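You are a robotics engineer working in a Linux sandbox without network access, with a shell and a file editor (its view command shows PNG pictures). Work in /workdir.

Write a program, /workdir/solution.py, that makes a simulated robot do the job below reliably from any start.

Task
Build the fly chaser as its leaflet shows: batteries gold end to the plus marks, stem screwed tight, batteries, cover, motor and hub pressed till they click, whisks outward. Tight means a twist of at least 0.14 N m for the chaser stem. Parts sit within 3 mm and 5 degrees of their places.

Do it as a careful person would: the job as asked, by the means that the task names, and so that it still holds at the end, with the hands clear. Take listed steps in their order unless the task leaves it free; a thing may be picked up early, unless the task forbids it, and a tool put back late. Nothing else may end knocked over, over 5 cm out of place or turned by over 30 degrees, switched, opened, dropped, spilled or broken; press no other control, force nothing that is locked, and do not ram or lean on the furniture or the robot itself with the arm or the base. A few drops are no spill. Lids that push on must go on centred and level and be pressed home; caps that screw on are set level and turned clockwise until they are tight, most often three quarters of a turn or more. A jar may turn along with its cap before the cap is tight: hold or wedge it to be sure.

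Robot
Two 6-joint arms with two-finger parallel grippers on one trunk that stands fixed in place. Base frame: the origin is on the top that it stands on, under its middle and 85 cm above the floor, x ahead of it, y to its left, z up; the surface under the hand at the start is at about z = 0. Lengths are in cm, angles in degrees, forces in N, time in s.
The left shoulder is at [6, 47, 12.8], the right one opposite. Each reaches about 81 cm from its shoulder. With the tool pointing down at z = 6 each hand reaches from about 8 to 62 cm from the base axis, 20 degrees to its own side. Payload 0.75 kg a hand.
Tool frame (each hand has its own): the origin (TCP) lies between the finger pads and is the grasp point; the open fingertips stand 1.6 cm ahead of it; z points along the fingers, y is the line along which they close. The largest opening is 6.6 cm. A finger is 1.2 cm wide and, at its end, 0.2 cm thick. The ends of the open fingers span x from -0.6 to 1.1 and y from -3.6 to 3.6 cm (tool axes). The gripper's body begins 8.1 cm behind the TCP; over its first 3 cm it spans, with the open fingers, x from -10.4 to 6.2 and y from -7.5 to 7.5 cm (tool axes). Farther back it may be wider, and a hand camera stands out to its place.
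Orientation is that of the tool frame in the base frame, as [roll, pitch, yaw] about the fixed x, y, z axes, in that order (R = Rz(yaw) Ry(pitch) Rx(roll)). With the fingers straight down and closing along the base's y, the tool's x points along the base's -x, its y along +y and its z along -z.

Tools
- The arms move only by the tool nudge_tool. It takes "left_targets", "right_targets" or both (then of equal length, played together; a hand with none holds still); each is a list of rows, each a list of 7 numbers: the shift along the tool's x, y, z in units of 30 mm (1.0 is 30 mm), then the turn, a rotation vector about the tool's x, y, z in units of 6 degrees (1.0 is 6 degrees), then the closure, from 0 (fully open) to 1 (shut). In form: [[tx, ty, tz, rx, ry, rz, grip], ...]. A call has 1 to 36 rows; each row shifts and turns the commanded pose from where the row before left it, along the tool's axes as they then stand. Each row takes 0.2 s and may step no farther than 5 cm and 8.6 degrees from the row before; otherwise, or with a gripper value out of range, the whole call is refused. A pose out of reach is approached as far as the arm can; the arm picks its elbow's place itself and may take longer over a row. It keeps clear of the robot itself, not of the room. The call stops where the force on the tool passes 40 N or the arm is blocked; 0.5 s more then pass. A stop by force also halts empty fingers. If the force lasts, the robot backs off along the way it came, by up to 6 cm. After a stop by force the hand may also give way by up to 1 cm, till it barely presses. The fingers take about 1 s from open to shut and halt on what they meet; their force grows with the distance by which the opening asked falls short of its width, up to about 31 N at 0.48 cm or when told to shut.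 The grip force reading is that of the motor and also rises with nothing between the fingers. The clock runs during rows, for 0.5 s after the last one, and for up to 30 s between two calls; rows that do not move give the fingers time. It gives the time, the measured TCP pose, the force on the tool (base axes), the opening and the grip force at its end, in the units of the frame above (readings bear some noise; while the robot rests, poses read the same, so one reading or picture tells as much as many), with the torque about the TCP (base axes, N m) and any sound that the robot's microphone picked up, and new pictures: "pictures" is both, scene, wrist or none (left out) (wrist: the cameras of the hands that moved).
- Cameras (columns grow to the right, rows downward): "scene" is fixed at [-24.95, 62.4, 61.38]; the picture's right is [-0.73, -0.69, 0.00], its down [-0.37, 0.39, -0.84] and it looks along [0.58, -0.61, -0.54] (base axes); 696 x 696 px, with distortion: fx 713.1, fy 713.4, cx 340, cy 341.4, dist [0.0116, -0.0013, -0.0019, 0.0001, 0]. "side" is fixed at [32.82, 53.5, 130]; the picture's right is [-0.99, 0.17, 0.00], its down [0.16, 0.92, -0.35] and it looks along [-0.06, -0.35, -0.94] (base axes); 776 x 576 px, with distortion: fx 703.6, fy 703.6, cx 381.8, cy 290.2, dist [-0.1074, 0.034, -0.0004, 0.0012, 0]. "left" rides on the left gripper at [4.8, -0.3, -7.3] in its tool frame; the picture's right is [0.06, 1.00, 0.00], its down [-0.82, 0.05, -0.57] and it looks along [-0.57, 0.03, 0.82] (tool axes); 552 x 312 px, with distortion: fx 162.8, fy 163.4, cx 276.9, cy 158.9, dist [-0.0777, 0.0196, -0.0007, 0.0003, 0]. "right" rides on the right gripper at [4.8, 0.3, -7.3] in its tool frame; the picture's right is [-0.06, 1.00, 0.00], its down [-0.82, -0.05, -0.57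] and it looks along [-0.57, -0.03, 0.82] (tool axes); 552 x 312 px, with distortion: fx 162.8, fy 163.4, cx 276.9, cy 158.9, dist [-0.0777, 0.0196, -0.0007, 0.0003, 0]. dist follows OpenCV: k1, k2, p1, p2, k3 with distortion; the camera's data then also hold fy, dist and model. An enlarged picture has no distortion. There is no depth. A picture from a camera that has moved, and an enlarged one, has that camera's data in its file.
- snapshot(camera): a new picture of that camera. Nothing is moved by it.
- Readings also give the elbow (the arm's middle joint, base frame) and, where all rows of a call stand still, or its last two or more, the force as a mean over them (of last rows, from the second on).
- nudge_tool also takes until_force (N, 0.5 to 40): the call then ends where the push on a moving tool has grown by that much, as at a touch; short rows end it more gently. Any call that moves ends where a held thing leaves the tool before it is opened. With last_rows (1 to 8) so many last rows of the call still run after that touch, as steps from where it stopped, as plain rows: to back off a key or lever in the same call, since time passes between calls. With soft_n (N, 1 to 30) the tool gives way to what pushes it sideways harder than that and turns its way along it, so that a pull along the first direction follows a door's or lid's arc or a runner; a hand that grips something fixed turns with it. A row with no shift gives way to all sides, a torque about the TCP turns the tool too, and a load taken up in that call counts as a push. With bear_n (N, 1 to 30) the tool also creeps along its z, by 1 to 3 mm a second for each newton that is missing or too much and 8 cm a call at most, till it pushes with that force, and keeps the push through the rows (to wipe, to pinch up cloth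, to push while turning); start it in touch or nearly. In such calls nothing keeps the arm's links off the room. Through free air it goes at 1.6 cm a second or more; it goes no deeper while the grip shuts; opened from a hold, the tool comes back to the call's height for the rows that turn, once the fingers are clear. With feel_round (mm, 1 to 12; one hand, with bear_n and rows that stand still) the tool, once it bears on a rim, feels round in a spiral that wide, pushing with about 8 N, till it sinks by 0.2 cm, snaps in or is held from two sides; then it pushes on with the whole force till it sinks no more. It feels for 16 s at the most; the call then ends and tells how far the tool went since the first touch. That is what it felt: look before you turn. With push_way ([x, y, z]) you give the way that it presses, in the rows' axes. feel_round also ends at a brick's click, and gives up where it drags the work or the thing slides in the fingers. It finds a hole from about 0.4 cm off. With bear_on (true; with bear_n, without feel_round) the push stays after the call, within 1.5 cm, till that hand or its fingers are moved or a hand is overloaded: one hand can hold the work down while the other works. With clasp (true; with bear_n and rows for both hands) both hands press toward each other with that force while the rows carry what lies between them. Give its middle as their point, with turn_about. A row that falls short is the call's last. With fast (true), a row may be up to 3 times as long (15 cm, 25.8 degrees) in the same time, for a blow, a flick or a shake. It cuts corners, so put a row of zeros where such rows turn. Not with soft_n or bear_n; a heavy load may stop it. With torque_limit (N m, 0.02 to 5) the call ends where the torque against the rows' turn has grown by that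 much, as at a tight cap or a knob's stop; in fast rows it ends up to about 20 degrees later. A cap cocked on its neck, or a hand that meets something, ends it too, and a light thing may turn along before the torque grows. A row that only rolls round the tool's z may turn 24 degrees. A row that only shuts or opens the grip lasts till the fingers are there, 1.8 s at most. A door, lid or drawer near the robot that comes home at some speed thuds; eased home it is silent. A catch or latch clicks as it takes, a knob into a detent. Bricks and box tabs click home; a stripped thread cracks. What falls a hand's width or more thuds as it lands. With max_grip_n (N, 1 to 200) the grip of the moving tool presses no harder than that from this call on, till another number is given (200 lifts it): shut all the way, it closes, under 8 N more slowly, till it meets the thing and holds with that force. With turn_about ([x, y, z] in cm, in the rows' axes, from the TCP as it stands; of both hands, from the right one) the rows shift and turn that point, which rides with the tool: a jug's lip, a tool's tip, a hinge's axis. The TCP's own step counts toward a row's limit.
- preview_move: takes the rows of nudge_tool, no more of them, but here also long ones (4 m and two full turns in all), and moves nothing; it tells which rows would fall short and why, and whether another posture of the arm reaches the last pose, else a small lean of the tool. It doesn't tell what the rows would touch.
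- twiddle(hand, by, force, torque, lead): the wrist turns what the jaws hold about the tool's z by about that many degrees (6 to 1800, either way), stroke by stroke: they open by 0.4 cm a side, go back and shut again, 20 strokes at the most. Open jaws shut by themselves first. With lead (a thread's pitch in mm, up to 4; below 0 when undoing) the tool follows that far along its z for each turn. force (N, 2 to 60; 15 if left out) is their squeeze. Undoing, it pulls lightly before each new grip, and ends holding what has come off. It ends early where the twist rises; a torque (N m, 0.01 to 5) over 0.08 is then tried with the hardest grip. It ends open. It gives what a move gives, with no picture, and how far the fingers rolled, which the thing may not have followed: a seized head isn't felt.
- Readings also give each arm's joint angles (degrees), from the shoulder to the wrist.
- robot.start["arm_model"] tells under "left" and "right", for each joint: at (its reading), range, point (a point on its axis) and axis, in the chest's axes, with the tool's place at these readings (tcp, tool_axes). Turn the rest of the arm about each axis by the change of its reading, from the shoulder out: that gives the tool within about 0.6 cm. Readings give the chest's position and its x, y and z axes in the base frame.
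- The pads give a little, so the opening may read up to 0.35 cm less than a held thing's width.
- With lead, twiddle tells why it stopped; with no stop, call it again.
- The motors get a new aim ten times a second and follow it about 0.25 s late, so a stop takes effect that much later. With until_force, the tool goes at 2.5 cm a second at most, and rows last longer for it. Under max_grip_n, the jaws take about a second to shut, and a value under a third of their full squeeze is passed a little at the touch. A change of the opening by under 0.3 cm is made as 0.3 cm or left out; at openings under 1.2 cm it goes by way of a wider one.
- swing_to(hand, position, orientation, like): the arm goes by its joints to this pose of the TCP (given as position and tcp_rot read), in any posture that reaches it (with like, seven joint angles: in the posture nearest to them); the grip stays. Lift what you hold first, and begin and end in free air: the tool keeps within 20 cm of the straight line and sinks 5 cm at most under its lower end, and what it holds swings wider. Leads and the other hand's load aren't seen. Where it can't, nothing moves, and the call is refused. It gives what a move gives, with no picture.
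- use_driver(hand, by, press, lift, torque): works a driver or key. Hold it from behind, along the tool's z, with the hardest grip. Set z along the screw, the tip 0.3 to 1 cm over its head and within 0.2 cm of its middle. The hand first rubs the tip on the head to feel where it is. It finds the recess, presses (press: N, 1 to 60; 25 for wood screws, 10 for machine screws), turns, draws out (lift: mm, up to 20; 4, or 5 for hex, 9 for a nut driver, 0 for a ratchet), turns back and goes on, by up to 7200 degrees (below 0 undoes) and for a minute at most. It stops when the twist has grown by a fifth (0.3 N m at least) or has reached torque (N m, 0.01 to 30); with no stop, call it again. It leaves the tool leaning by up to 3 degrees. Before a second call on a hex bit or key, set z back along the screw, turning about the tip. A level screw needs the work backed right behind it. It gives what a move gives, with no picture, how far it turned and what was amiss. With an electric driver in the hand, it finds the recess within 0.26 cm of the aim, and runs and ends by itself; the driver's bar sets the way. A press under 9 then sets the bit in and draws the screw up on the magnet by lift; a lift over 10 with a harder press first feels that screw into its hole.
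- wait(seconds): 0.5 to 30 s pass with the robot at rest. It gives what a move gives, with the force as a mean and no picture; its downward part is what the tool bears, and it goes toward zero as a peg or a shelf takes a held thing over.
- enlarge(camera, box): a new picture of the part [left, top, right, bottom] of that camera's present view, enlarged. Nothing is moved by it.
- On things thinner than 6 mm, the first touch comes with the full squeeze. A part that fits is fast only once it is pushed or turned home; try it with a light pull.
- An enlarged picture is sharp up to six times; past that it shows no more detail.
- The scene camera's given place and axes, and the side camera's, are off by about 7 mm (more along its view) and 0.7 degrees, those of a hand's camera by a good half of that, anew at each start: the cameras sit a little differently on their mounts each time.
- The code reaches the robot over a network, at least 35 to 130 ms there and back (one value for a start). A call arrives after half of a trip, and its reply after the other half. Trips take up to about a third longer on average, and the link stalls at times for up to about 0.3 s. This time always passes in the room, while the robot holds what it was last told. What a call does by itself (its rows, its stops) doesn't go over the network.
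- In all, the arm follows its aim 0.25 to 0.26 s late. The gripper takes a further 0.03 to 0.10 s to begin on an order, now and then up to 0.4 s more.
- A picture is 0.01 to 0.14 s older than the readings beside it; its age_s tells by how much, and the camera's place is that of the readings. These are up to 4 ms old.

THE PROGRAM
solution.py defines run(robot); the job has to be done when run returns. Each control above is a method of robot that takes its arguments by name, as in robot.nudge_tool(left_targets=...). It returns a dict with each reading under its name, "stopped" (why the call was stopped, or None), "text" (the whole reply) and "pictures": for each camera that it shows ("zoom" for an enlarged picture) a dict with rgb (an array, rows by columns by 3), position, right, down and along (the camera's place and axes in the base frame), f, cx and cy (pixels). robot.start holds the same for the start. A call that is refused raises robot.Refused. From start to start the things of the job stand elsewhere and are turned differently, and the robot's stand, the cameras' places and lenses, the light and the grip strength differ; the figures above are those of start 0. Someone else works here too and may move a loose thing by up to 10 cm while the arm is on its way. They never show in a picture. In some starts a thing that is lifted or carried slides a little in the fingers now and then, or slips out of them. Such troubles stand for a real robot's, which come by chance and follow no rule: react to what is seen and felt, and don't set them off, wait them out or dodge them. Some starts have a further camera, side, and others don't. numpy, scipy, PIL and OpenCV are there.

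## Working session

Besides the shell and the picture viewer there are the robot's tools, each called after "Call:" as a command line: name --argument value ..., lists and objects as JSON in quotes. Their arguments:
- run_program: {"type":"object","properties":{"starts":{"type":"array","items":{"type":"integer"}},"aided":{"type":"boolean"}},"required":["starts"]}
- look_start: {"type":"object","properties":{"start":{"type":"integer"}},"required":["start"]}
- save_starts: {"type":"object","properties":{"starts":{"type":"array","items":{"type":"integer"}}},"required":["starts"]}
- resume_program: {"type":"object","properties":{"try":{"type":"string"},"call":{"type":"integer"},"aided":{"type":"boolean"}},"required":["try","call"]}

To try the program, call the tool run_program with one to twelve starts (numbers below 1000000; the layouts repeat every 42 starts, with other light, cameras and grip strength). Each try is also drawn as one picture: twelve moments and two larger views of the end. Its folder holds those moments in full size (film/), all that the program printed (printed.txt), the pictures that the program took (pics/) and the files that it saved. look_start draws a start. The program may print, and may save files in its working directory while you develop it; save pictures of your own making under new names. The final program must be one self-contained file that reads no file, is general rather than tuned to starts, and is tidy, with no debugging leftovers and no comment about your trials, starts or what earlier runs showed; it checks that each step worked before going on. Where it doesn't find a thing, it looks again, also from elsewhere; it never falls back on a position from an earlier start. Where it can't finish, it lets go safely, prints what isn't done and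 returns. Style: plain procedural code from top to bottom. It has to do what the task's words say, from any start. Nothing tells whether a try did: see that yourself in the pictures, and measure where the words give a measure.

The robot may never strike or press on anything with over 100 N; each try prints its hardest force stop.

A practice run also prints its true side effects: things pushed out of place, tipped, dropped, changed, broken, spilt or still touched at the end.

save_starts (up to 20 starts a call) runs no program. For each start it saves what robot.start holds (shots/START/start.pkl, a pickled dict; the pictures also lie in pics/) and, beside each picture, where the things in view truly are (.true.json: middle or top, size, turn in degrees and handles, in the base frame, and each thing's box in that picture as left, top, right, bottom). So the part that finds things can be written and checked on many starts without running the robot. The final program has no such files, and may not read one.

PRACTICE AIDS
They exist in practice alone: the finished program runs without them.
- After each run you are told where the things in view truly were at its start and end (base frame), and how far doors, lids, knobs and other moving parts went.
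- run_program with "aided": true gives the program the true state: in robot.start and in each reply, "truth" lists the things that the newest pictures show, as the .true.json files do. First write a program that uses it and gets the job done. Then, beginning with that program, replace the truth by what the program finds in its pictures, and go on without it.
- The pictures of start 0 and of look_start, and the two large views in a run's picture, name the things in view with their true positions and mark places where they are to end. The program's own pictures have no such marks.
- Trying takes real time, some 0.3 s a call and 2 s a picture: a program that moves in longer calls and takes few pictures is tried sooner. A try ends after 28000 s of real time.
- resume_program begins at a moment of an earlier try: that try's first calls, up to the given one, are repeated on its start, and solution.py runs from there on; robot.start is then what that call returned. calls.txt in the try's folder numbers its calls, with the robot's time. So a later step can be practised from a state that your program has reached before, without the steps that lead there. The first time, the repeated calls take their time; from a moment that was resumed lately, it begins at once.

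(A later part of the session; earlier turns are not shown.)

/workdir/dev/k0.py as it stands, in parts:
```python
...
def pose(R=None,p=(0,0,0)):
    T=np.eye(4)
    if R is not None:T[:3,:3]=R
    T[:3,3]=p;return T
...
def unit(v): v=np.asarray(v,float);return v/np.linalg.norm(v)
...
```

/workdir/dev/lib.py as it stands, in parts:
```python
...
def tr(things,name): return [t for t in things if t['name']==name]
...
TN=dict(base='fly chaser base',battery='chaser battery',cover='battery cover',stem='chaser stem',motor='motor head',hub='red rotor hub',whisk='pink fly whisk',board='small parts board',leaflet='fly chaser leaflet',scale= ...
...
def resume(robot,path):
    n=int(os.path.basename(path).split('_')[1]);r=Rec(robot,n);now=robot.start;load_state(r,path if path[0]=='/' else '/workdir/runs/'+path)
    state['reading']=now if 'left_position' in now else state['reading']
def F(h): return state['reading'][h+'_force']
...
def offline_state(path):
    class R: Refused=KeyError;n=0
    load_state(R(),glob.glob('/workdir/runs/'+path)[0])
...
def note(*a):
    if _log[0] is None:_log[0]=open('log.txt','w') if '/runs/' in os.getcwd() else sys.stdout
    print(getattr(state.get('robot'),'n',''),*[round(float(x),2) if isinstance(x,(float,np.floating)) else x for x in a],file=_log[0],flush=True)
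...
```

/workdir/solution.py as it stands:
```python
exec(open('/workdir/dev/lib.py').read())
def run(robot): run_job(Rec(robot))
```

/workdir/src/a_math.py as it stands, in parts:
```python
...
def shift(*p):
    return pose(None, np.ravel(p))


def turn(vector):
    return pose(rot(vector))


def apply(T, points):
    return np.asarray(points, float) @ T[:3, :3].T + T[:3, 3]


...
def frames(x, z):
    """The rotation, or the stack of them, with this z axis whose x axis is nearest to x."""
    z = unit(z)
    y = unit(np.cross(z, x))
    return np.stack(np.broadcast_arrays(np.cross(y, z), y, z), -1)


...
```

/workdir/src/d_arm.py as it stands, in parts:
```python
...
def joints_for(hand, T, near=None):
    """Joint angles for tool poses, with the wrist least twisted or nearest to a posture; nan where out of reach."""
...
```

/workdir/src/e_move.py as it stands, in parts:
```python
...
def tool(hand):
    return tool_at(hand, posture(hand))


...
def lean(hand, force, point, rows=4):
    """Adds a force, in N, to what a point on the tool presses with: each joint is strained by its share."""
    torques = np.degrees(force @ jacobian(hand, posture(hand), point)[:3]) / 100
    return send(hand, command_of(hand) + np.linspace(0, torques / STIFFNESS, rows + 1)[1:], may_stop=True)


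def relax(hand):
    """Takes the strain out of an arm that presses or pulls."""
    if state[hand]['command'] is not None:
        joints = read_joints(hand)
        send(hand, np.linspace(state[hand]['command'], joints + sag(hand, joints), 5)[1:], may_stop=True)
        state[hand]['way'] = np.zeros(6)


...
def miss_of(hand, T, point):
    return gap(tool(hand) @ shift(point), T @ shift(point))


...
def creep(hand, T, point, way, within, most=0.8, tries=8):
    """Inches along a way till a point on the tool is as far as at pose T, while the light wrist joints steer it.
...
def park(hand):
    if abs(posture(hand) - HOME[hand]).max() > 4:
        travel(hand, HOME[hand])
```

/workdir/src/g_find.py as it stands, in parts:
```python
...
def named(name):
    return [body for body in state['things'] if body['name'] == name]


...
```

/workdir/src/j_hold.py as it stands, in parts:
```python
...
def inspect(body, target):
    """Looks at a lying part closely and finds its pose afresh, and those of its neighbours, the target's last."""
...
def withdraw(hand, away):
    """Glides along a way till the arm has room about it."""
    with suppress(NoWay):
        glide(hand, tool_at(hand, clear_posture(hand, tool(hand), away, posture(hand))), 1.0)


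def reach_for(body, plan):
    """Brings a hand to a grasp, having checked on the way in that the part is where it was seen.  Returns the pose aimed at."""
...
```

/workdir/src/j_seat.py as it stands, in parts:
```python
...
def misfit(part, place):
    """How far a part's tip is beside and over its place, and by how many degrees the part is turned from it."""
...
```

```bash
cd /workdir; cat src/j_seat.py src/k_job.py; cat dev/s.sh dev/sub.py dev/off.py
```

```text
# ---------------------------------------------------------------------------
# Setting parts in their places
# ---------------------------------------------------------------------------

# For each part: what it goes on, its seats there, how far over a seat it begins to enter, the point that enters first,
# the space to watch as it does so, and the top that the fingertips press on, with how far apart they are for that.
JOINTS = dict(
    battery=dict(on='base', seats=[shift(HOLDER_X, k * CELL_Y, 3.28) for k in BOTH], entry=1.2, rests=0.2, tip=(0, 0, 0),
                 space=box(3.5, 2, (-1, 3)), top=0.65, span=0.6),
    cover=dict(on='base', seats=[shift(HOLDER_X, 0, DECK_Z)], entry=2.01, rests=0.2, tip=(0, 0, 0),
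               space=box(4, 3.6, (0, 5.5)), top=3.86, span=0.4),
    stem=dict(on='base', seats=[shift(STUD_X, 0, 2.55)], entry=1.3, rests=0.65, tip=(0, 0, 0), space=box(2, 2, (-1, 4.5))),
    motor=dict(on='stem', seats=[shift(0, 0, 12)], entry=1.4, rests=0.45, tip=(0, 0, 0), space=box(1.8, 1.8, (-3.5, 7.5)), top=4.48, span=1.5),
    hub=dict(on='motor', seats=[shift(0, 0, 4.48)], entry=1.2, rests=0.2, tip=(0, 0, 0), space=box(2.7, 1.7, (-3, 4)), top=1.59, span=1.0),
    whisk=dict(on='hub', seats=[turn(a * Z) @ shift(SOCKET_X, 0, 1.59) for a in (0, 180)], entry=1.21, rests=0, tip=(0, 0, -1.2),
               space=box((-4.5, 3), 1.5, (-2.5, 4)), top=1.6, span=0.3))


def hub_seats(motor):
    """The hub may sit at any turn: these are the seats at which the whisks, which lie to the left, go on best."""
    whisk, family = make_body('whisk', np.eye(4)), GRASPS['whisk'][0]
    seats = JOINTS['hub']['seats'][0] @ hinge(2, np.arange(0, 180, 15))
    sockets = (motor['T'] @ seats[:, None] @ np.array(JOINTS['whisk']['seats'])).reshape(-1, 4, 4)
    costs = [(seat_costs(hand, whisk, sockets, family['poses'], family['width'])[0] + family['costs']).min(1) for hand in HANDS]
    room = clearance(carried(sockets, whisk['shape']['skin']), things_but(*chaser()), 8).min(1)
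    costs = (np.minimum(np.minimum(costs[0], costs[1] + 15), 50) + 3 * (8 - room)).reshape(-1, 2).sum(1)
    note('hub seats', costs)  # debug
    return list(seats[costs <= max(costs.min() + 2, np.sort(costs)[2])])


def place_watcher(hand, points):
    """Puts the other hand's camera where it sees these points from the side; False if there is no such place."""
    own = dict(T=lens(hand, tool(hand))['T'])
    with suppress(NoWay):
        grip(OTHER[hand], FULL_OPENING)
        look_at(OTHER[hand], points, [], [own], (13, 24), (8, 45), across=np.cross(tool(hand)[:3, 1], Z), most_hidden=0.6)
        return True
    return False


def compare(hand, target, points, watched, reach, doubt):
    """Measures the held part and what it goes on in the same pictures."""
    part, T = state[hand]['held'], tool(hand)
    views, rigs = [close_up(hand, points, 0.6)], []
    if watched:
        view = close_up(OTHER[hand], points, 1.0)
        view['rig'] = dict(T=view['T'], info=spread(0.4, 0.25))
        views, rigs = views + [view], [view['rig']]
    held = dict(shape=part['shape'], T=part['T'], prior=part['T'], info=spread((0.15, 0.05, 0.15), (1, 2.5, 1), T[:3, :3]))
    fixed = dict(shape=target['shape'], T=target['T'], prior=target['T'], info=spread(*doubt))
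    for step in (reach, 9):
        lines = fit(views, [held, fixed] + surroundings(part, target), step, rigs)
    note('cmp', held['match'], fixed['match'], 'held', gap(inv(T) @ part['T'], inv(T) @ held['T']), 'on', gap(target['T'], fixed['T']))  # debug
    dump(views, lines)  # debug
    if held['match'] < 0.4 or (fixed['match'] < 0.4 and (watched or fixed['seen'] > 60)):
        raise Trouble(f"the {part['name']} and the {target['name']} do not show as they should")
    part.update(T=held['T'], in_hand=inv(tool(hand)) @ held['T'])
    put(target, fixed['T'])


def misfit(part, place):
    """How far a part's tip is beside and over its place, and by how many degrees the part is turned from it."""
    tip = JOINTS[part['name']]['tip']
    miss, axes = apply(inv(place) @ part['T'], tip) - tip, dict(battery=[0], cover=[0, 2], whisk=[0, 2]).get(part['name'], [2])
    turned = min(max(angle(part['T'][:3, k], (place @ alike)[:3, k]) for k in axes) for alike in ALIKE[part['name']])
    note('misfit', miss, turned)  # debug
    return norm(miss[:2]), miss[2], turned


def push(hand, T, point, way, most, step=3):
    """Presses along a way with a force that grows by steps till something clicks, or the tool slides on past pose T."""
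    clicks = state['clicks']
    creep(hand, T, point, way, 0.06, 0.4, 4)
    for _ in range(0, most, step):
        note('push', miss_of(hand, T, point), force_on(hand))  # debug
        if state['clicks'] > clicks or miss_of(hand, T, point)[:3] @ way < -0.35:
            break
        if lean(hand, step * way, point, max(10 // step, 1))['stopped']:
            break
    relax(hand)


def set_in(hand, target, seats):
    """Lowers the held part into one of its seats on the target, watching from two sides, and lets go of it."""
    part = state[hand]['held']
    joint = JOINTS[part['name']]
    entry, way = joint['entry'], -target['T'][:3, 2]
    costs, goals = seat_costs(hand, part, target['T'] @ seats, inv(part['in_hand'])[None], part['width'])
    seat = inv(target['T']) @ goals[costs.argmin()]

    def over(height):
        return target['T'] @ shift(height * Z) @ seat @ inv(part['in_hand']), apply(part['in_hand'], joint['tip'])

    park(OTHER[hand])
    approach(hand, over(entry + 0.5)[0], Z)
    measure_held(hand)
    glide(hand, over(entry + 2.2)[0])
    compare(hand, target, apply(target['T'] @ seat, joint['space']), False, 24, (0.3, 1))
    points = apply(target['T'] @ seat, joint['space'])
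    watched = place_watcher(hand, points)
    compare(hand, target, points, watched, 24, (0.4, 1.5))
    for _ in range(4):
        settle(hand, *over(entry + 1.1))
        compare(hand, target, points, watched, 14, (0.1, 0.5))
        creep(hand, *over(entry + 0.3), way, 0.07, tries=6)
        creep(hand, *over(entry - 0.5), way, 1)
        compare(hand, target, points, watched, 20, (0.1, 0.5))
        aside, above, turned = misfit(part, target['T'] @ seat)
        if aside < 0.2 and above < entry - 0.25 and turned < 6:
            break
        glide(hand, shift(-2 * way) @ tool(hand), 0.5)
        measure_held(hand)
    else:
        raise Trouble(f"the {part['name']} does not go in")
    creep(hand, *over(joint['rests']), way, 1, 0.5, 2)
    if part['name'] in ('battery', 'cover') and angle(tool(hand)[:3, 2], way) < 30 and not state['clicks']:
        push(hand, *over(0), way, 24)
    relax(hand)
    part['entered'] = True
    let_go(hand)


def reach_top(part, family):
    """Brings the hand that does it best down on a part that sits in its seat.  Returns that hand."""
    plan = cheapest(plan for hand in HANDS for plan in picks(hand, part, family))
    if np.isinf(plan['cost']):
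        raise NoWay(f"no hand gets at the top of the {part['name']}")
    park(OTHER[plan['hand']])
    part['T'] = reach_for(part, dict(plan, open=plan['open'] if family['seats'] else family['width'])) @ inv(plan['reach'])
    return plan['hand']


def press_home(part, place):
    """Presses a part into its seat with the fingertips: lightly if it has only to be righted, and briskly if it is stubborn."""
    joint = JOINTS[part['name']]
    hand = reach_top(part, grasps([(0, 0, joint['top'] + 0.6)], -Z, Y, joint['span'], 0.5, ALL_TILTS[:7], aside=0.4))
    T, top, way, tip = tool(hand), joint['top'] * Z, -place[:3, 2], (0.4, 0, 1.55)
    most, step = (3, 3) if part['name'] == 'whisk' else (15, 3) if state['clicks'] else (42, 3) if part['tries'] < 2 else (56, 14)
    creep(hand, shift(0.4 * way) @ tool(hand), tip, way, 1, 0.3, 1)
    push(hand, shift(apply(place, top) - apply(part['T'], top) + 0.3 * way) @ T, tip, way, most, step)
    withdraw(hand, Z)


def roll(hand, by, pace=20, **options):
    """Rolls the wrist alone, clockwise as the fingers point.  Returns the twist that it then bears, in N m."""
    commands = command_of(hand) + np.linspace(0, by * SIGNS[hand] * np.eye(6)[5], int(abs(by) / pace) + 2)[1:]
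    return -np.array(send(hand, commands, **options)[hand + '_ft_torque']) @ tool(hand)[:3, 2]


def screw_tight(stem):
    """Turns the stem stroke by stroke till it stops, then twists on till the wrist's torque shows that it is tight.

    A stem that has stopped before is first eased back.  If the base turns along, the hand also presses it down."""
    hand, idle, stops = reach_top(stem, grasps([(0, 0, 10.2)], -Z, Y, 2.18, 1.2, seats=True, aside=0)), [], 0
    for stroke in range(-1 if stem.pop('tight', False) else 0, 14):
        roll(hand, (100 if stroke < 0 else -110) - command_of(hand)[5] * SIGNS[hand][5])
        idle += [roll(hand, 2), roll(hand, 2)]
        grip(hand, 0)
        if abs(opening(hand) - 2.1) > 0.3 or stops > 2:
            break
        if stops:
            lean(hand, -12 * Z, 0 * Z)
        roll(hand, -210 if stroke < 0 else 210, 6, **dict(torque_limit=0.1, may_stop=True) if stroke >= 0 else {})
        stops += bool(state['reading']['stopped'])
        for _ in range(12 if state['reading']['stopped'] else int(stroke >= 0)):
            twist = roll(hand, 1.5) - np.median(idle)
            note('twist', twist, np.median(idle), tool(hand)[:3, 3], F(hand), command_of(hand)[5])  # debug
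            stem['tight'] = twist > 0.2
            if stem['tight']:
                break
        grip(hand, 3.6)
        if stem.get('tight'):
            break
    let_go(hand)


# ---------------------------------------------------------------------------
# The job
# ---------------------------------------------------------------------------

STEPS = [(name, seat) for name, joint in JOINTS.items() for seat in joint['seats']]
MOST_TROUBLES = 10


def find_missing(views, any_way):
    """Adds the parts that are not known yet; places where a part was sought in vain come last.  Returns whether all are known."""
    for name in ('whisk', 'whisk', 'battery', 'battery', 'motor', 'hub', 'cover', 'stem'):
        if len(named(name)) < len(JOINTS[name]['seats']):
            found = list(islice(candidates(views, name, any_way), 1 + len(state['empty'])))
            found.sort(key=lambda body: sum(norm(middle_of(body) - place) < 1.5 for place in state['empty']))
            state['things'] += found[:1]
    note('found', *[f"{b['name']}{middle_of(b).round()}{b.get('match', 0):.2f}" for b in state['things'] if b['name'] in JOINTS and not b.get('fixed')])  # debug
    return sum(body['name'] in JOINTS for body in state['things']) == len(STEPS)


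def take_stock():
    """Calibrates the arms and finds the things on the table, keeping high above what is not known yet."""
    unknown = [zone((0, 90), 90, (0, 15)), zone((44, 90), 90, (0, 24)), zone((50, 90), 90, (0, 28))]
    state['things'] = [make_body('table', np.eye(4)), make_body('trunk', np.eye(4))] + unknown
    for hand in HANDS:
        find_mount(hand)
    views = []
    for attempt in range(4):
        state['doubt'] = attempt
        try:
            if views:
                views += survey()
            else:
                views = calibrate(survey())
                state['things'] += furnish(views)
            if find_missing(views, attempt > 0):
                break
        except Trouble as trouble:
            print(f'survey: {trouble}')
            back_out()
    if not views:
        raise Trouble('the table was not made out')
    state['things'] = things_but(*unknown)


def find_chaser():
    """Finds the chaser afresh from a safe distance, as it may have been moved."""
    base, known = named('base')[0], state['things']
    solids = [(paint, apply(inv(base['T']) @ piece['T'], corners)) for piece in chaser() for paint, corners in piece['shape']['solids']]
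    whole, hand, views = dict(name='base', shape=make_shape(solids), T=base['T']), free_hand(base['T'][:3, 3]), []
    try:
        state['things'] = things_but(*chaser()) + [dict(whole, leeway=4)]
        park(OTHER[hand])
        grip(hand, FULL_OPENING)
        for _ in range(2):
            views.append(look_at(hand, skin_of(whole), [], views, (26, 34), (40, 80), 9))
        state['things'] = state['things'][:-1]
        match = best_fit(views, whole, [slid_pose(views, whole, 11, range(-48, 49, 8))], ((0.6, 0.6, 0.25), (0.7, 0.7, 3)), 14)
    finally:
        state['things'] = known
    note('chaser', match, gap(base['T'], whole['T']))  # debug
    if match > 0.45:
        put(base, whole['T'])


def look_again():
    """Surveys the table for the parts that are missing; after several looks in vain, for all loose ones."""
    known = state['things']
    try:
        state['things'] = known + [zone((0, 90), 90, (0, 15))]
        views = survey()
    finally:
        state['things'] = known
    if state['doubt'] % 4 == 3:
        state['things'] = things_but(*[body for body in known if body['name'] in JOINTS and not body.get('fixed')
                                       and refine(best_views(views, skin_of(body), 4), dict(body), 8, (0.3, 3), body) < 0.35])
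    find_missing(views, True)


def back_out():
    """Takes the hands, the empty ones first, away from whatever they have met or are near."""
    for hand in sorted(HANDS, key=lambda hand: state[hand]['held'] is not None):
        arm = state[hand]
        with suppress(Trouble):
            way_back = arm['came_from']
            relax(hand)
            if arm['held'] is None and arm['closure'] == 1:
                grip(hand, opening(hand) + 1)
            if way_back is not None and strides(hand, posture(hand), way_back, 3) > 1:
                swing(hand, way_back)
        with suppress(Trouble):
            if room_at(hand, posture(hand), obstacles(hand)) < 2:
                withdraw(hand, -tool(hand)[:3, 2] if arm['held'] is None else Z)


def carry_on(hand, target, seats):
    """Takes a held part a step on: into its seat, to the other hand, or to a place where it can be taken better."""
    body, plan = state[hand]['held'], dict(NONE, way='relay')
    measure_held(hand)
    for way, about in WAYS.items():
        if about['cost'] + 8 < plan['cost']:
            step = way_on(hold_of(hand), body, list(target['T'] @ seats), way)
            plan = cheapest([plan, dict(step, way=way, cost=step['cost'] + about['cost'])])
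    note('carry', hand, plan['way'], plan['cost'])  # debug
    if plan['way'] == 'direct':
        set_in(hand, target, seats)
    elif plan['way'] == 'relay':
        lay_down(hand, plan.get('place'))
    else:
        hand_over(hand, plan)


def work_on(part, target, seats):
    """Looks at a part that lies or sits somewhere, and takes it or makes it fast.  Returns whether it is home."""
    inspect(part, target)
    name, place = part['name'], target['T'] @ seats[0]
    aside, above, turned = misfit(part, place)
    part['entered'] = aside < 0.35 and above < JOINTS[name]['entry'] - 0.15 and turned < 12
    if not part['entered']:
        pick_up(part, list(target['T'] @ seats))
        return False
    tries = part.get('tries', 0)
    if name == 'stem' and part.get('tight') and above < 0.2 + 0.05 * tries:
        part['T'] = place
        return True
    if (name == 'whisk' or name != 'stem' and state['clicks']) and above < 0.2 + 0.05 * tries and turned < 2.5 + tries:
        return True
    part['tries'] = tries
    if name == 'stem':
        screw_tight(part)
    else:
        press_home(part, place)
    part['tries'] += 1
    return False


def next_part(name, place):
    """The loose part of a kind that is nearest to a place; if there is none, it is sought."""
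    if not any(not body.get('fixed') for body in named(name)):
        look_again()
    loose = [body for body in named(name) if not body.get('fixed')]
    if not loose:
        raise Trouble(f'the {name} is not in sight')
    return min(loose, key=lambda body: norm(middle_of(body) - place[:3, 3]))


def mount(name, seat):
    """Gets a part home in a seat; after trouble it backs out, looks again and tries other ways."""
    target, troubled = named(JOINTS[name]['on'])[0], False
    seats = np.array(hub_seats(target) if name == 'hub' else [seat])
    state.update(doubt=0, clicks=0, empty=[], failed=[])
    for _ in range(30):
        try:
            if troubled:
                back_out()
                find_chaser()
                if holder() is not None and state['doubt'] % 3 == 0:
                    with suppress(NoWay):
                        lay_down(holder())
                troubled = False
            if holder() is not None:
                carry_on(holder(), target, seats)
            else:
                part = next_part(name, target['T'] @ seat)
                part['fixed'] = work_on(part, target, seats)
                if part['fixed']:
                    note('HOME', name, truth(name)); save_state(name + '_home')  # debug
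                    return
            save_state(name)  # debug
        except Trouble as trouble:
            print(f'{name}: {trouble}')
            note('TROUBLE', trouble)  # debug
            troubled, state['doubt'] = True, state['doubt'] + 1
            state['empty'] += [middle_of(body) for body in state['things'] if body.get('lost')]
            state['things'] = [body for body in state['things'] if not body.get('lost')]
            if state['doubt'] > MOST_TROUBLES:
                break
    raise Trouble(f'the {name} is not home')


def run(robot):
    begin(robot)
    left_to_do = [name for name, _ in STEPS]
    try:
        take_stock()
        save_state('stock')  # debug
        for name, seat in STEPS:
            mount(name, seat)
            left_to_do.pop(0)
    except Trouble as trouble:
        print(f"Giving up: {trouble}. Not fitted: {', '.join(left_to_do)}.")
    back_out()
    with suppress(Trouble):
        if holder() is not None:
            lay_down(holder())
    for hand in HANDS:
        with suppress(Trouble):
            park(hand)
#!/bin/bash
# short summary of runs
for d in "$@"; do echo "== $d"; cut -c1-150 $d/log.txt | grep 'TROUBLE\|HOME\| plan \| carry \|chaser\|found\|heard\|stopped\| lay \|meet' | sed 's/nudge_tool //'; done
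def sub(f,a,b,n=1):
    f='/workdir/src/'+f+'.py' if '/' not in f else f
    s=open(f).read();assert s.count(a)>=1,(f,a);open(f,'w').write(s.replace(a,b) if n==0 else s.replace(a,b,n))
exec(open('/workdir/dev/lib.py').read())
def run(robot): run_job(robot)
```

```bash
cd /workdir/runs; ls | tail -20; awk '$1>=795 && $1<=1000' 048_start0/log.txt | cut -c1-170 | head -120; ls 048_start0/ck*
```

```text
041_start18
042_start18
043_start18
044_start13
044_start2
044_start24
044_start31
045_start13
045_start2
045_start24
045_start31
046_start13
047_start13
047_start31
048_start0
048_start2
048_start24
048_start4
048_start7
048_start8
796 creep 184:-9,-1/0 74:8,-7/0 9:2,-7/0 [-0.01  0.03  0.15]
797 shut 3.25 31.3
800 held 0.7 [ 0.07 -0.04 -0.06 -1.81  0.26  1.99]
800 carry right direct 4.34
805 held 0.82 [ 0.02 -0.   -0.02 -2.99 -0.07  1.42]
808 cmp 0.79 0.56 held [-0.01  0.    0.    0.1  -0.06 -0.02] on [ 0.13 -0.01  0.26  0.48  0.16 -0.04]
815 cmp 0.81 0.55 held [-0.01 -0.02 -0.02  0.52 -0.28  0.06] on [ 0.01  0.01 -0.1   0.01 -0.06  0.12]
819 cmp 0.8 0.57 held [-0.   -0.   -0.    0.33 -0.08 -0.07] on [-0.04 -0.02  0.01 -0.05  0.05 -0.05]
825 creep 67:-2,-2/0 62:-3,-5/1 50:-3,-3/1 48:-5,-5/1 28:0,-3/0 12:-2,-2/1 [ 0.01 -0.01  0.06]
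829 creep 74:1,0/0 67:1,3/0 44:6,7/0 16:3,4/0 [ 0.03 -0.   -0.07]
832 cmp 0.81 0.62 held [-0.    0.01 -0.01 -0.68 -0.26  0.2 ] on [ 0.04  0.03  0.01  0.11 -0.08  0.05]
832 misfit [ 0.01 -0.02  0.95] 0.82
837 creep 50:3,1/0 50:2,1/1 47:2,1/1 47:1,0/2 46:1,0/2 [ 0.02  0.   -0.46]
849 motor    m0.63 d[-19.56  13.32  17.65] yaw -176 tilt 3/90
849   by stem 0.61 [-0.16  0.01 -0.05  0.01  0.5  -0.12]
849 misfit [-0.19 -0.01  0.75] 1.72
854 hover 0.67 80 [-0.06 -0.03  0.21 -0.89  1.16 -1.42]
858 creep 196:-14,0/0 116:-18,-20/7 20:-12,-3/6 [-0.09 -0.02  0.24]
861 creep 40:0,0/0 33:-5,-2/0 22:-6,-10/2 [-0.07 -0.12  0.04]
868 creep 83:20,-14/0 79:23,-1/-2 74:13,-9/0 73:3,-18/2 71:4,-14/2 71:5,-12/0 72:7,-5/0 [ 0.09 -0.05 -0.72]
868 push [ 0.09 -0.05 -0.72 -0.08  0.96  0.49] [1.8 8.2 9.1]
869 push [ 0.19  0.16 -0.67  0.32  1.03  0.42] [-1.3 -0.6  8.6]
870 push [ 0.3   0.11 -0.58  0.3   0.93  0.29] [ 1.   5.  14.3]
871 push [ 0.34  0.1  -0.56  0.31  0.91  0.24] [ 0.9  6.7 18.2]
872 push [ 0.41  0.16 -0.54  0.49  0.84  0.31] [-4.2 -4.8 14.3]
873 push [ 0.42  0.13 -0.52  0.43  0.77  0.31] [-0.1  6.6 25.6]
874 push [ 0.47  0.16 -0.48  0.39  0.79  0.32] [-5.  -6.9 20.2]
875 push [ 0.49  0.13 -0.46  0.38  0.78  0.29] [-1.2  6.9 32.4]
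876 push [ 0.51  0.14 -0.45  0.44  0.77  0.18] [-4.5 -2.4 30.1]
877 push [ 0.51  0.13 -0.44  0.43  0.77  0.17] [-1.2  3.  38.6]
878 nudge_tool {'stopped': 'stopped in row 3 (right hand): the force on the tool passed its limit at 40 N (the reading'}
887 motor    m0.72 d[-19.68  13.24  17.12] yaw -173 tilt 7/90
887   by stem 0.61 [ 0.05 -0.01 -0.06  0.39  0.21  0.12]
887 misfit [-0.29  0.06  0.3 ] 5.49
893 hover 0.61 88 [ 0.07 -0.18  0.33 -1.9  -0.8  -1.04]
899 creep 194:-24,6/0 107:-16,-15/5 18:5,-21/5 -12:14,-23/5 -28:10,5/2 [-0.03  0.    0.3 ]
903 creep 40:0,0/0 26:-8,-11/2 25:-10,-13/5 19:-2,-11/3 [ 0.02 -0.08 -0.2 ]
909 creep 71:64,-4/0 71:55,-8/2 71:54,-9/3 74:42,-10/3 75:39,-8/0 77:26,-2/2 [ 0.16  0.04 -0.81]
909 push [ 0.16  0.04 -0.81 -0.4   2.5  -0.18] [1. 8. 9.]
910 push [ 0.15  0.04 -0.8  -0.35  2.58 -0.2 ] [-0.1  5.6 11.2]
911 push [ 0.15  0.08 -0.75 -0.25  2.56 -0.11] [-1.6  0.3 10.5]
912 push [ 0.33  0.05 -0.66 -0.14  2.52 -0.32] [-1.9  4.2 16.3]
913 push [ 0.38  0.03 -0.62 -0.27  2.54 -0.46] [ 0.4  8.4 22.8]
914 push [ 0.42  0.05 -0.6  -0.06  2.5  -0.44] [-3.   0.6 20.6]
915 push [ 0.45  0.   -0.57 -0.16  2.52 -0.53] [-0.7  8.7 28.5]
916 push [ 0.49  0.01 -0.53 -0.12  2.39 -0.53] [-2.5 -0.3 25.8]
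917 push [ 0.49 -0.02 -0.52 -0.21  2.4  -0.47] [ 0.  11.3 36.3]
918 push [ 0.5  -0.03 -0.51 -0.27  2.4  -0.41] [-1.   7.7 37.8]
919 push [ 0.52 -0.06 -0.53 -0.36  2.42 -0.46] [-3.4 -1.3 34.2]
920 nudge_tool {'stopped': 'stopped in row 3 (right hand): the force on the tool passed its limit at 40 N (the reading'}
928 motor    m0.67 d[-19.62  13.22  16.94] yaw 174 tilt 7/90
928   by stem 0.46 [-0.01 -0.11  0.02 -0.58 -0.61  0.03]
928 misfit [-0.01  0.07  0.1 ] 5.9
933 hover 0.78 108 [-0.12 -0.02  0.17  0.1  -0.83 -0.3 ]
942 creep 183:-8,-11/0 75:-7,-5/0 37:-15,7/0 20:-10,1/1 -29:-14,5/0 -34:-11,9/0 -33:-7,18/-3 -33:3,28/-5 [0.05 0.18 0.32]
945 creep 40:0,0/0 42:2,-2/1 43:-2,-18/6 [-0.02 -0.27 -0.41]
952 creep 56:58,-18/0 56:58,-16/-1 54:44,-13/0 55:29,-16/0 59:26,-4/-3 60:13,2/-1 65:-5,9/-2 [-0.05  0.1  -0.65]
952 push [-0.05  0.1  -0.65 -0.29  2.49 -0.42] [0.5 1.3 1.8]
953 push [-0.06 -0.   -0.47 -0.86  2.57 -0.67] [-1.8  1.  17. ]
954 nudge_tool {'stopped': 'stopped in row 1 (right hand): the force on the tool passed its limit at 40 N (the reading'}
962 motor    m0.65 d[-19.61  13.2   16.87] yaw -174 tilt 8/90
962   by stem 0.54 [ 0.03  0.08 -0.09  0.09 -0.21  0.1 ]
962 misfit [0.   0.06 0.13] 5.91
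968 hover 0.7 105 [ 0.   -0.05  0.18 -1.09  1.02 -0.95]
973 creep 179:6,8/0 73:3,-3/1 23:6,0/3 14:4,-5/1 [ 0.02 -0.06  0.3 ]
974 nudge_tool {'heard': 'snap'}
976 creep 40:0,0/0 37:-11,-6/4 38:-5,0/4 [-0.04  0.   -0.38]
983 creep 58:23,15/0 58:22,14/0 51:4,5/3 52:3,5/3 52:2,6/4 52:1,6/3 52:1,6/4 [ 0.01  0.04 -0.52]
983 push [ 0.01  0.04 -0.52 -1.64  1.11  0.09] [ 0.4  2.3 11.4]
984 push [ 0.    0.06 -0.5  -1.89  1.23  0.07] [ 2.   6.7 29.2]
985 push [ 0.01  0.09 -0.49 -1.81  1.18  0.18] [ -5.7 -11.2  33.9]
986 nudge_tool {'stopped': 'stopped in row 1 (right hand): the force on the tool passed its limit at 53 N (the reading'}
994 motor    m0.67 d[-19.52  13.15  16.74] yaw -178 tilt 6/90
994   by stem 0.57 [-0.09 -0.05  0.09 -0.43 -0.02 -0.02]
994 misfit [ 0.14 -0.04 -0.11] 4.34
994 HOME motor [([26.8, -2.0, 18.3], 88.0, 6)]
994 hub seats [11.01 10.98 10.14 10.01 10.33 11.35 11.47 12.94 19.45 34.03 34.71 13.39]
048_start0/ck_0102_stock.pkl
048_start0/ck_0119_battery.pkl
048_start0/ck_0206_battery.pkl
048_start0/ck_0265_battery.pkl
048_start0/ck_0315_battery.pkl
048_start0/ck_0353_battery.pkl
048_start0/ck_0384_battery.pkl
048_start0/ck_0418_battery.pkl
048_start0/ck_0428_battery_home.pkl
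048_start0/ck_0493_battery.pkl
048_start0/ck_0539_battery.pkl
048_start0/ck_0548_battery_home.pkl
048_start0/ck_0568_cover.pkl
048_start0/ck_0620_cover.pkl
048_start0/ck_0629_cover_home.pkl
048_start0/ck_0649_stem.pkl
048_start0/ck_0692_stem.pkl
048_start0/ck_0772_stem.pkl
048_start0/ck_0780_stem_home.pkl
048_start0/ck_0798_motor.pkl
048_start0/ck_0840_motor.pkl
048_start0/ck_0879_motor.pkl
048_start0/ck_0921_motor.pkl
048_start0/ck_0955_motor.pkl
048_start0/ck_0987_motor.pkl
048_start0/ck_0994_motor_home.pkl
048_start0/ck_1018_hub.pkl
048_start0/ck_1056_hub.pkl
048_start0/ck_1092_hub.pkl
048_start0/ck_1101_hub_home.pkl
048_start0/ck_1130_whisk.pkl
048_start0/ck_1171_whisk.pkl
048_start0/ck_1210_whisk.pkl
048_start0/ck_1244_whisk.pkl
048_start0/ck_1382_whisk.pkl
048_start0/ck_1443_whisk.pkl
```

```bash
cd /workdir/runs; grep -h 'HOME' 048_start0/log.txt 048_start7/log.txt 048_start2/log.txt 047_start13/log.txt 047_start31/log.txt | cut -c1-150; for d in 048_start7 048_start2 047_start13 047_start31; do echo == $d; awk '/HOME stem/{f=1} /HOME motor/{print; f=0} f' $d/log.txt | grep 'misfit\|push\|heard\|plan\|stopp' | cut -c1-130; done
```

```text
428 HOME battery [([30.0, -11.6, 1.5], 26.0, 82), ([19.6, -0.6, 3.9], -18.0, 169)]
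548 HOME battery [([20.6, 2.5, 4.0], -18.0, 76), ([19.7, -0.6, 3.9], -18.0, 169)]
629 HOME cover [([20.1, 0.9, 4.7], -18.0, 2)]
780 HOME stem [([27.2, -1.8, 10.1], 87.0, 2)]
994 HOME motor [([26.8, -2.0, 18.3], 88.0, 6)]
1101 HOME hub [([26.6, -1.9, 20.7], 156.0, 5)]
231 HOME battery [([37.4, 30.4, 0.7], -176.0, 136), ([24.3, -11.9, 4.1], 165.0, 11)]
333 HOME battery [([23.4, -15.3, 4.0], 166.0, 122), ([24.2, -12.2, 4.1], 166.0, 11)]
410 HOME cover [([23.8, -13.7, 4.9], 166.0, 2)]
553 HOME stem [([15.9, -12.2, 9.7], -71.0, 3)]
725 HOME motor [([14.6, -12.5, 17.6], -8.0, 5)]
823 HOME hub [([14.4, -12.5, 20.1], -113.0, 5)]
308 HOME battery [([22.5, 46.3, 1.5], 43.0, 11), ([22.2, 20.5, 4.1], -24.0, 3)]
380 HOME battery [([23.5, 23.5, 4.1], -23.0, 6), ([22.2, 20.5, 4.1], -24.0, 3)]
458 HOME cover [([22.9, 22.0, 5.0], -24.0, 0)]
597 HOME stem [([29.9, 19.1, 10.1], 136.0, 0)]
684 HOME motor [([29.9, 19.1, 18.3], -147.0, 2)]
841 HOME hub [([29.9, 19.1, 20.7], 68.0, 0)]
937 HOME whisk [([33.1, 27.2, 21.3], 68.0, 4), ([37.6, 37.6, 2.4], -89.0, 0)]
1040 HOME whisk [([33.1, 27.1, 21.5], 67.0, 2), ([26.4, 11.1, 21.3], -113.0, 3)]
205 HOME battery [([30.3, 2.5, 4.1], 44.0, 11), ([23.9, 38.7, 1.2], -57.0, 169)]
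280 HOME battery [([30.3, 2.5, 4.1], 44.0, 11), ([28.1, 4.8, 4.1], 45.0, 159)]
444 HOME cover [([29.2, 3.6, 5.0], 45.0, 0)]
628 HOME stem [([34.5, 9.1, 10.1], 97.0, 0)]
736 HOME motor [([34.6, 9.2, 18.3], -2.0, 3)]
837 HOME hub [([34.5, 9.2, 20.7], 174.0, 1)]
960 HOME whisk [([43.2, 8.5, 21.4], -5.0, 3), ([44.4, 27.4, 0.8], -63.0, 12)]
1051 HOME whisk [([43.1, 8.3, 21.6], -5.0, 2), ([25.8, 9.9, 21.3], 175.0, 4)]
178 HOME battery [([24.5, 35.8, 1.5], 108.0, 11), ([36.8, 5.9, 4.1], 139.0, 16)]
255 HOME battery [([34.7, 3.5, 4.1], 139.0, 10), ([36.8, 5.9, 4.1], 139.0, 16)]
385 HOME cover [([35.7, 4.6, 5.0], -41.0, 0)]
528 HOME stem [([29.8, 9.9, 10.1], 113.0, 0)]
635 HOME motor [([29.7, 10.0, 18.3], -121.0, 3)]
728 HOME hub [([29.7, 10.1, 20.7], 93.0, 3)]
821 HOME whisk [([29.2, 18.8, 21.0], 93.0, 6), ([42.8, 25.4, 0.8], 105.0, 5)]
943 HOME whisk [([29.2, 18.7, 21.2], 93.0, 4), ([30.2, 1.4, 21.6], -87.0, 2)]
== 048_start7
560 misfit [-24.05   3.57 -13.67] 90.44
560 plan right direct 7.21 [0.08 0.76 2.42] [-0.15  0.37 -0.92] 3.4 1.8 
609 misfit [ 0.01 -0.02  0.98] 0.93
626 misfit [0.36 0.01 0.49] 0.63
626 plan right direct 0.71 [-0.1   0.17  2.98] [ 0.05  0.02 -1.  ] 3.4 1.8 
668 misfit [-0.02 -0.04  0.92] 0.23
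685 misfit [0.16 0.1  0.66] 1.42
713 push [ 0.08  0.05 -0.83 -1.71  0.55 -0.16] [-1.7 -3.2 10.9]
714 push [ 0.09  0.03 -0.79 -1.73  0.54 -0.19] [-2.  -3.  13.5]
715 push [ 0.15  0.08 -0.72 -1.54  0.4  -0.18] [-1.7  1.2 17.9]
716 nudge_tool {'heard': 'snap'}
716 push [ 0.17  0.22 -0.37 -1.06  0.27 -0.16] [-2.2 -0.7 19.4]
725 misfit [-0.04 -0.01 -0.01] 1.62
== 048_start2
604 misfit [ 12.96  -2.43 -13.2 ] 89.76
604 plan left direct 9.41 [-0.18  0.55  2.1 ] [ 0.08  0.15 -0.99] 3.4 1.8 
642 misfit [ 0.02 -0.01  0.93] 1.87
659 misfit [0.11 0.1  0.35] 1.64
675 nudge_tool {'heard': 'snap'}
675 push [-0.24 -0.24 -0.3   1.46  0.34 -0.55] [ 0.9  1.3 16.2]
684 misfit [ 0.   -0.17 -0.18] 2.18
== 047_start13
638 misfit [-16.91 -30.52 -13.22] 98.01
638 plan right direct 17.36 [0.35 1.07 1.4 ] [ 0.12 -0.41 -0.9 ] 3.4 1.8 
688 misfit [-0.04 -0.01  0.95] 1.24
707 misfit [0.03 0.14 0.67] 2.14
725 push [ 0.03  0.04 -0.65  0.2   0.84  0.03] [ 3.6 -4.  14.4]
726 push [ 0.07 -0.05 -0.6   0.28  0.92 -0.05] [ 4.2 -4.7 18.2]
727 nudge_tool {'heard': 'snap'}
727 push [-0.01 -0.17 -0.25 -0.21  0.77 -0.04] [ 0.8  0.2 16.4]
736 misfit [ 0.03 -0.01  0.11] 2.52
== 047_start31
538 misfit [-30.28  10.07 -13.02] 88.1
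538 plan right direct 7.96 [-0.18  0.55  2.1 ] [ 0.08 -0.11 -0.99] 3.4 1.8 
583 misfit [0.   0.   0.91] 1.67
603 misfit [-0.05  0.    0.36] 1.65
621 push [-0.04  0.02 -0.56 -0.   -0.37  0.02] [ 5.1 -7.3 11.5]
622 push [ 0.06 -0.04 -0.56  0.07 -0.55  0.02] [ 5.2 -7.1 16.1]
623 push [ 0.12 -0.06 -0.54  0.05 -0.69  0.02] [ 4.1 -6.8 18.5]
624 push [ 0.16 -0.11 -0.5  -0.04 -0.74  0.03] [-3.5  1.3 15.3]
625 push [ 0.12 -0.08 -0.46  0.03 -0.69  0.01] [ 1.3 -4.4 21.2]
626 nudge_tool {'heard': 'snap'}
626 push [ 0.05 -0.07 -0.14 -0.42 -0.77  0.01] [ 3.3 -5.1 21.3]
635 misfit [-0.03  0.15 -0.2 ] 3.3
```

```bash
cd /workdir; cat > dev/x_motor.py <<'EOF'
exec(open('/workdir/dev/lib.py').read())
import fcntl
def pop():
    with open('/workdir/dev/queue.txt','r+') as f:
        fcntl.flock(f,fcntl.LOCK_EX);L=f.read().strip().split('\n');f.seek(0);f.truncate();f.write('\n'.join(L[1:]))
    return eval('dict('+L[0]+')')
def probe(label):
    r=state['robot'].snapshot(camera='scene');m=tr(r['truth'],TN['motor'])[0];s=tr(r['truth'],TN['stem'])[0]
    note(label,'motor',m['centre'],m['tilt'],'stem',s['centre'],s['tilt'],'d',np.subtract(m['centre'],s['centre']))
def run(robot):
    V=pop();print(V)
    resume(robot,glob.glob('/workdir/runs/'+V['ck'])[0]);note(V)
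    part=named('motor')[0];target=named('stem')[0]
    inspect(part,target);place=target['T']@JOINTS['motor']['seats'][0];misfit(part,place);probe('before')
    hand=V.get('hand','right');way=-place[:3,2];top=4.48*Z
    radial=unit((place[:3,3]-SHOULDER[hand])*[1,1,0])
    x=rot(V.get('yaw',0)*Z)@-radial
    Ts=[pose(frames(k*x,way),apply(part['T'],top))@turn(-V.get('tilt',4.4)*Y)@shift(-0.42,0,-1.51) for k in (1,-1)]
    T=min(Ts,key=lambda T:abs(joints_for(hand,T)[5]));note('x',T[:3,0],joints_for(hand,T))
    plan=dict(hand=hand,reach=inv(part['T'])@T@shift(-0.1*Z),open=V.get('span',2.2))
    park(OTHER[hand]);T=reach_for(part,plan);part['T']=T@inv(plan['reach'])
    tip=(0.42,0,1.51);T=tool(hand)
    creep(hand,shift(0.4*way)@tool(hand),tip,way,1,0.3,1);probe('touch')
    T=shift(apply(place,top)-apply(part['T'],top)+0.3*way)@T
    across=np.eye(3)-np.outer(way,way);clicks=state['clicks']
    for k in range(14):
        miss=miss_of(hand,T,tip);note('push',miss,F(hand));
        if k%2==0:probe('')
        if state['clicks']>clicks or miss[:3]@way<-.9:break
        if lean(hand,3*way+V.get('gain',0)*across@miss[:3],tip,3)['stopped']:break
    probe('end');relax(hand);withdraw(hand,Z);probe('free')
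    inspect(part,target);misfit(part,target['T']@JOINTS['motor']['seats'][0])
EOF
echo "exec(open('/workdir/dev/x_motor.py').read())" > solution.py
cat > dev/queue.txt <<'EOF'
ck='048_start0/ck_0840*',span=2.2,gain=0
ck='048_start0/ck_0840*',span=2.2,gain=3
ck='048_start0/ck_0840*',span=2.2,gain=0,yaw=90
EOF
python3 - <<'EOF'
exec(open('/workdir/dev/lib.py').read())
offline_state('048_start0/ck_0840*');print([b['name'] for b in state['things']], named('stem')[0]['T'])
EOF
```

```text
['table', 'trunk', 'board', 'base', 'zone', 'zone', 'zone', 'zone', 'leaflet', 'scale', 'printer', 'whisk', 'whisk', 'battery', 'motor', 'hub', 'cover', 'stem', 'battery'] [[ 0.93  0.35 -0.03 27.39]
 [-0.35  0.93 -0.   -1.84]
 [ 0.03  0.01  1.    3.72]
 [ 0.    0.    0.    1.  ]]
```

Call:
resume_program --try "048_start0" --call 840 --aided true

```text
start 0: the program ran to its end; ended at 1070 s after 45 calls; force stops 0; side effects: none; picture: runs/049_start0/film.png
truly, at the start (base frame, cm): fly chaser base middle [23.0, -0.1, 2.8], turned -18.0 degrees; pink fly whisk middle [33.4, 30.1, 2.0], turned 146.0 degrees; pink fly whisk middle [40.5, 15.7, 2.3], turned 116.0 degrees; chaser battery middle [23.0, 29.3, 1.5], turned 61.0 degrees; chaser battery middle [48.8, 34.0, 0.7], turned 117.0 degrees; battery cover middle [21.6, -14.0, 2.8], turned -156.0 degrees; chaser stem middle [37.7, -14.0, 7.5], turned 90.0 degrees; motor head middle [46.2, -15.2, 1.6], turned 20.0 degrees; red rotor hub middle [29.5, -22.5, 1.6], turned -155.0 degrees; market dial scale pan middle [58.4, 22.7, 20.3], slid to 0.0 (shut 0.0, open 1.6); small parts board middle [32.2, 1.0, 1.6], turned -90.0 degrees; fly chaser leaflet middle [58.0, -9.5, 13.3], turned -90.0 degrees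; market dial scale middle [58.0, 22.7, 8.5], turned -94.0 degrees; cookie can lid middle [26.5, 38.5, 0.2], turned 90.0 degrees; label printer print button middle [51.0, 39.5, 7.8], slid to -0.0 (shut 0.0, open 0.2); order card middle [28.0, -37.0, 0.0], turned -90.0 degrees
truly, at the end (base frame, cm): fly chaser base middle [23.1, -0.1, 2.8], turned -21.0 degrees; pink fly whisk middle [33.5, 30.1, 2.0], turned 146.0 degrees; pink fly whisk middle [40.5, 15.7, 2.3], turned 116.0 degrees; chaser battery middle [20.7, 2.5, 4.0], turned -21.0 degrees; chaser battery middle [19.7, -0.6, 3.9], turned -21.0 degrees; battery cover middle [20.2, 0.9, 4.7], turned -21.0 degrees; chaser stem middle [27.1, -1.8, 10.1], turned 87.0 degrees; motor head middle [26.8, -2.0, 18.3], turned 87.0 degrees; red rotor hub middle [29.5, -22.5, 1.6], turned -155.0 degrees; small parts board middle [32.2, 1.0, 1.6], turned -90.0 degrees; fly chaser leaflet middle [58.0, -9.5, 13.3], turned -90.0 degrees; empty cookie can middle [27.0, 49.0, 5.0], turned 90.0 degrees; cookie can lid middle [27.0, 60.0, 10.2], turned 90.0 degrees; cookie can lid middle [26.5, 38.5, 0.2], turned 90.0 degrees; cashew cookie middle [27.0, 60.0, 4.3], turned 90.0 degrees; full cookie can middle [27.0, 60.0, 5.0], turned 90.0 degrees
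truly, parts that move: market dial scale pan slides from 0 (shut) to 16 (open) mm: 0 at the start, 0 to 0 on the way, 0 at the end; label printer print button slides from 0 (shut) to 2 (open) mm: -0 at the start, -0 to -0 on the way, -0 at the end; label printer roll cover turns from 0 (shut) to 100 (open) degrees: -0 at the start, -0 to -0 on the way, -0 at the end; impulse bag sealer press arm turns from -24 (shut) to 0 (open) degrees: -24 at the start, -24 to -24 on the way, -24 at the end; impulse bag sealer film dial turns from 0 (shut) to 90 (open) degrees: 0 at the start, 0 to 0 on the way, 0 at the end; can seamer lifting lever turns from 0 (shut) to 50 (open) degrees: 0 at the start, 0 to 0 on the way, 0 at the end
{'ck': '048_start0/ck_0840*', 'span': 2.2, 'gain': 0}
```

```bash
cd /workdir/runs; cut -c1-170 049*/log.txt
```

```text
840 {'ck': '048_start0/ck_0840*', 'span': 2.2, 'gain': 0}
849 motor    m0.64 d[-19.54  13.34  17.64] yaw -175 tilt 3/90
849   by stem 0.63 [-0.15  0.03 -0.09 -0.16  0.5  -0.18]
849 misfit [-0.17 -0.02  0.79] 2.05
850 before motor [26.8, -1.8, 19.2] 3 stem [27.1, -1.8, 10.1] 2 d [-0.3  0.   9.1]
850 x [-0.42 -0.9  -0.09] [65.97 26.2  53.76 -1.16 95.07  0.68]
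855 hover 0.69 111 [ 0.01 -0.06  0.18  0.5  -0.5  -2.44]
859 creep 186:-13,3/0 94:-1,4/0 80:1,7/0 [ 0.02  0.02 -0.06]
863 creep 40:0,0/0 18:-4,-1/1 15:-9,-4/1 8:-2,10/2 [-0.01  0.11 -0.08]
864 touch motor [26.8, -1.9, 19.1] 4 stem [27.1, -1.8, 10.1] 2 d [-0.3 -0.1  9. ]
864 push [ 0.33  0.26 -0.94 -0.17  0.28  0.08] [3.8, 4.1, 3.5]
865  motor [26.8, -1.9, 19.1] 4 stem [27.1, -1.8, 10.1] 2 d [-0.3 -0.1  9. ]
866 push [ 0.4   0.38 -0.85  0.04  0.17  0.16] [-0.2, -1.2, 2.6]
867 push [ 0.45  0.43 -0.76  0.18  0.01  0.17] [-3.4, -7.2, 1.6]
868  motor [26.7, -2.0, 18.9] 6 stem [27.1, -1.8, 10.1] 2 d [-0.4 -0.2  8.8]
869 push [ 0.42  0.43 -0.6   0.47 -0.01  0.18] [-4.6, -10.2, 3.1]
870 push [ 0.4   0.4  -0.51  0.55 -0.05  0.18] [-3.8, -8.6, 7.1]
871  motor [26.8, -2.0, 18.7] 6 stem [27.1, -1.8, 10.1] 2 d [-0.3 -0.2  8.6]
872 push [ 0.3   0.34 -0.44  0.35  0.03  0.25] [3.9, 6.3, 18.7]
873 nudge_tool {'heard': 'snap'}
873 push [ 0.35  0.39 -0.14  0.69 -0.31  0.28] [3.3, 3.0, 17.2]
874  motor [26.8, -2.0, 18.3] 6 stem [27.1, -1.8, 10.1] 2 d [-0.3 -0.2  8.2]
875 end motor [26.8, -2.0, 18.3] 6 stem [27.1, -1.8, 10.1] 2 d [-0.3 -0.2  8.2]
878 free motor [26.8, -2.0, 18.3] 6 stem [27.1, -1.8, 10.1] 2 d [-0.3 -0.2  8.2]
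885 motor    m0.69 d[-19.54  13.18  16.86] yaw -144 tilt 6/90
885   by stem 0.54 [-0.01 -0.    0.03  0.15 -0.53  0.31]
885 misfit [-0.06  0.07 -0.01] 4.93
```

Call:
resume_program --try "048_start0" --call 840 --aided true

```text
start 0: the program ran to its end; ended at 1069 s after 44 calls; force stops 0; side effects: none; picture: runs/050_start0/film.png
truly, at the start (base frame, cm): fly chaser base middle [23.0, -0.1, 2.8], turned -18.0 degrees; pink fly whisk middle [33.4, 30.1, 2.0], turned 146.0 degrees; pink fly whisk middle [40.5, 15.7, 2.3], turned 116.0 degrees; chaser battery middle [23.0, 29.3, 1.5], turned 61.0 degrees; chaser battery middle [48.8, 34.0, 0.7], turned 117.0 degrees; battery cover middle [21.6, -14.0, 2.8], turned -156.0 degrees; chaser stem middle [37.7, -14.0, 7.5], turned 90.0 degrees; motor head middle [46.2, -15.2, 1.6], turned 20.0 degrees; red rotor hub middle [29.5, -22.5, 1.6], turned -155.0 degrees; market dial scale pan middle [58.4, 22.7, 20.3], slid to 0.0 (shut 0.0, open 1.6); small parts board middle [32.2, 1.0, 1.6], turned -90.0 degrees; fly chaser leaflet middle [58.0, -9.5, 13.3], turned -90.0 degrees; market dial scale middle [58.0, 22.7, 8.5], turned -94.0 degrees; cookie can lid middle [26.5, 38.5, 0.2], turned 90.0 degrees; label printer print button middle [51.0, 39.5, 7.8], slid to -0.0 (shut 0.0, open 0.2); order card middle [28.0, -37.0, 0.0], turned -90.0 degrees
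truly, at the end (base frame, cm): fly chaser base middle [23.1, -0.1, 2.8], turned -21.0 degrees; pink fly whisk middle [33.5, 30.1, 2.0], turned 146.0 degrees; pink fly whisk middle [40.5, 15.7, 2.3], turned 116.0 degrees; battery cover middle [20.2, 0.9, 4.7], turned -21.0 degrees; chaser stem middle [27.2, -1.8, 10.1], turned 87.0 degrees; motor head middle [26.8, -1.9, 18.3], turned 87.0 degrees; red rotor hub middle [29.5, -22.5, 1.6], turned -155.0 degrees; small parts board middle [32.2, 1.0, 1.6], turned -90.0 degrees; empty cookie can middle [27.0, 49.0, 5.0], turned 90.0 degrees; cookie can lid middle [27.0, 60.0, 10.2], turned 90.0 degrees; cookie can lid middle [26.5, 38.5, 0.2], turned 90.0 degrees; fly chaser leaflet middle [58.0, -9.5, 13.3], turned -90.0 degrees; cashew cookie middle [27.0, 60.0, 4.3], turned 90.0 degrees; full cookie can middle [27.0, 60.0, 5.0], turned 90.0 degrees; label printer print button middle [51.0, 39.5, 7.8], slid to -0.0 (shut 0.0, open 0.2); market dial scale pan middle [58.4, 22.7, 20.3], slid to 0.0 (shut 0.0, open 1.6)
truly, parts that move: market dial scale pan slides from 0 (shut) to 16 (open) mm: 0 at the start, 0 to 0 on the way, 0 at the end; label printer print button slides from 0 (shut) to 2 (open) mm: -0 at the start, -0 to -0 on the way, -0 at the end; label printer roll cover turns from 0 (shut) to 100 (open) degrees: -0 at the start, -0 to -0 on the way, -0 at the end
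{'ck': '048_start0/ck_0840*', 'span': 2.2, 'gain': 3}
```

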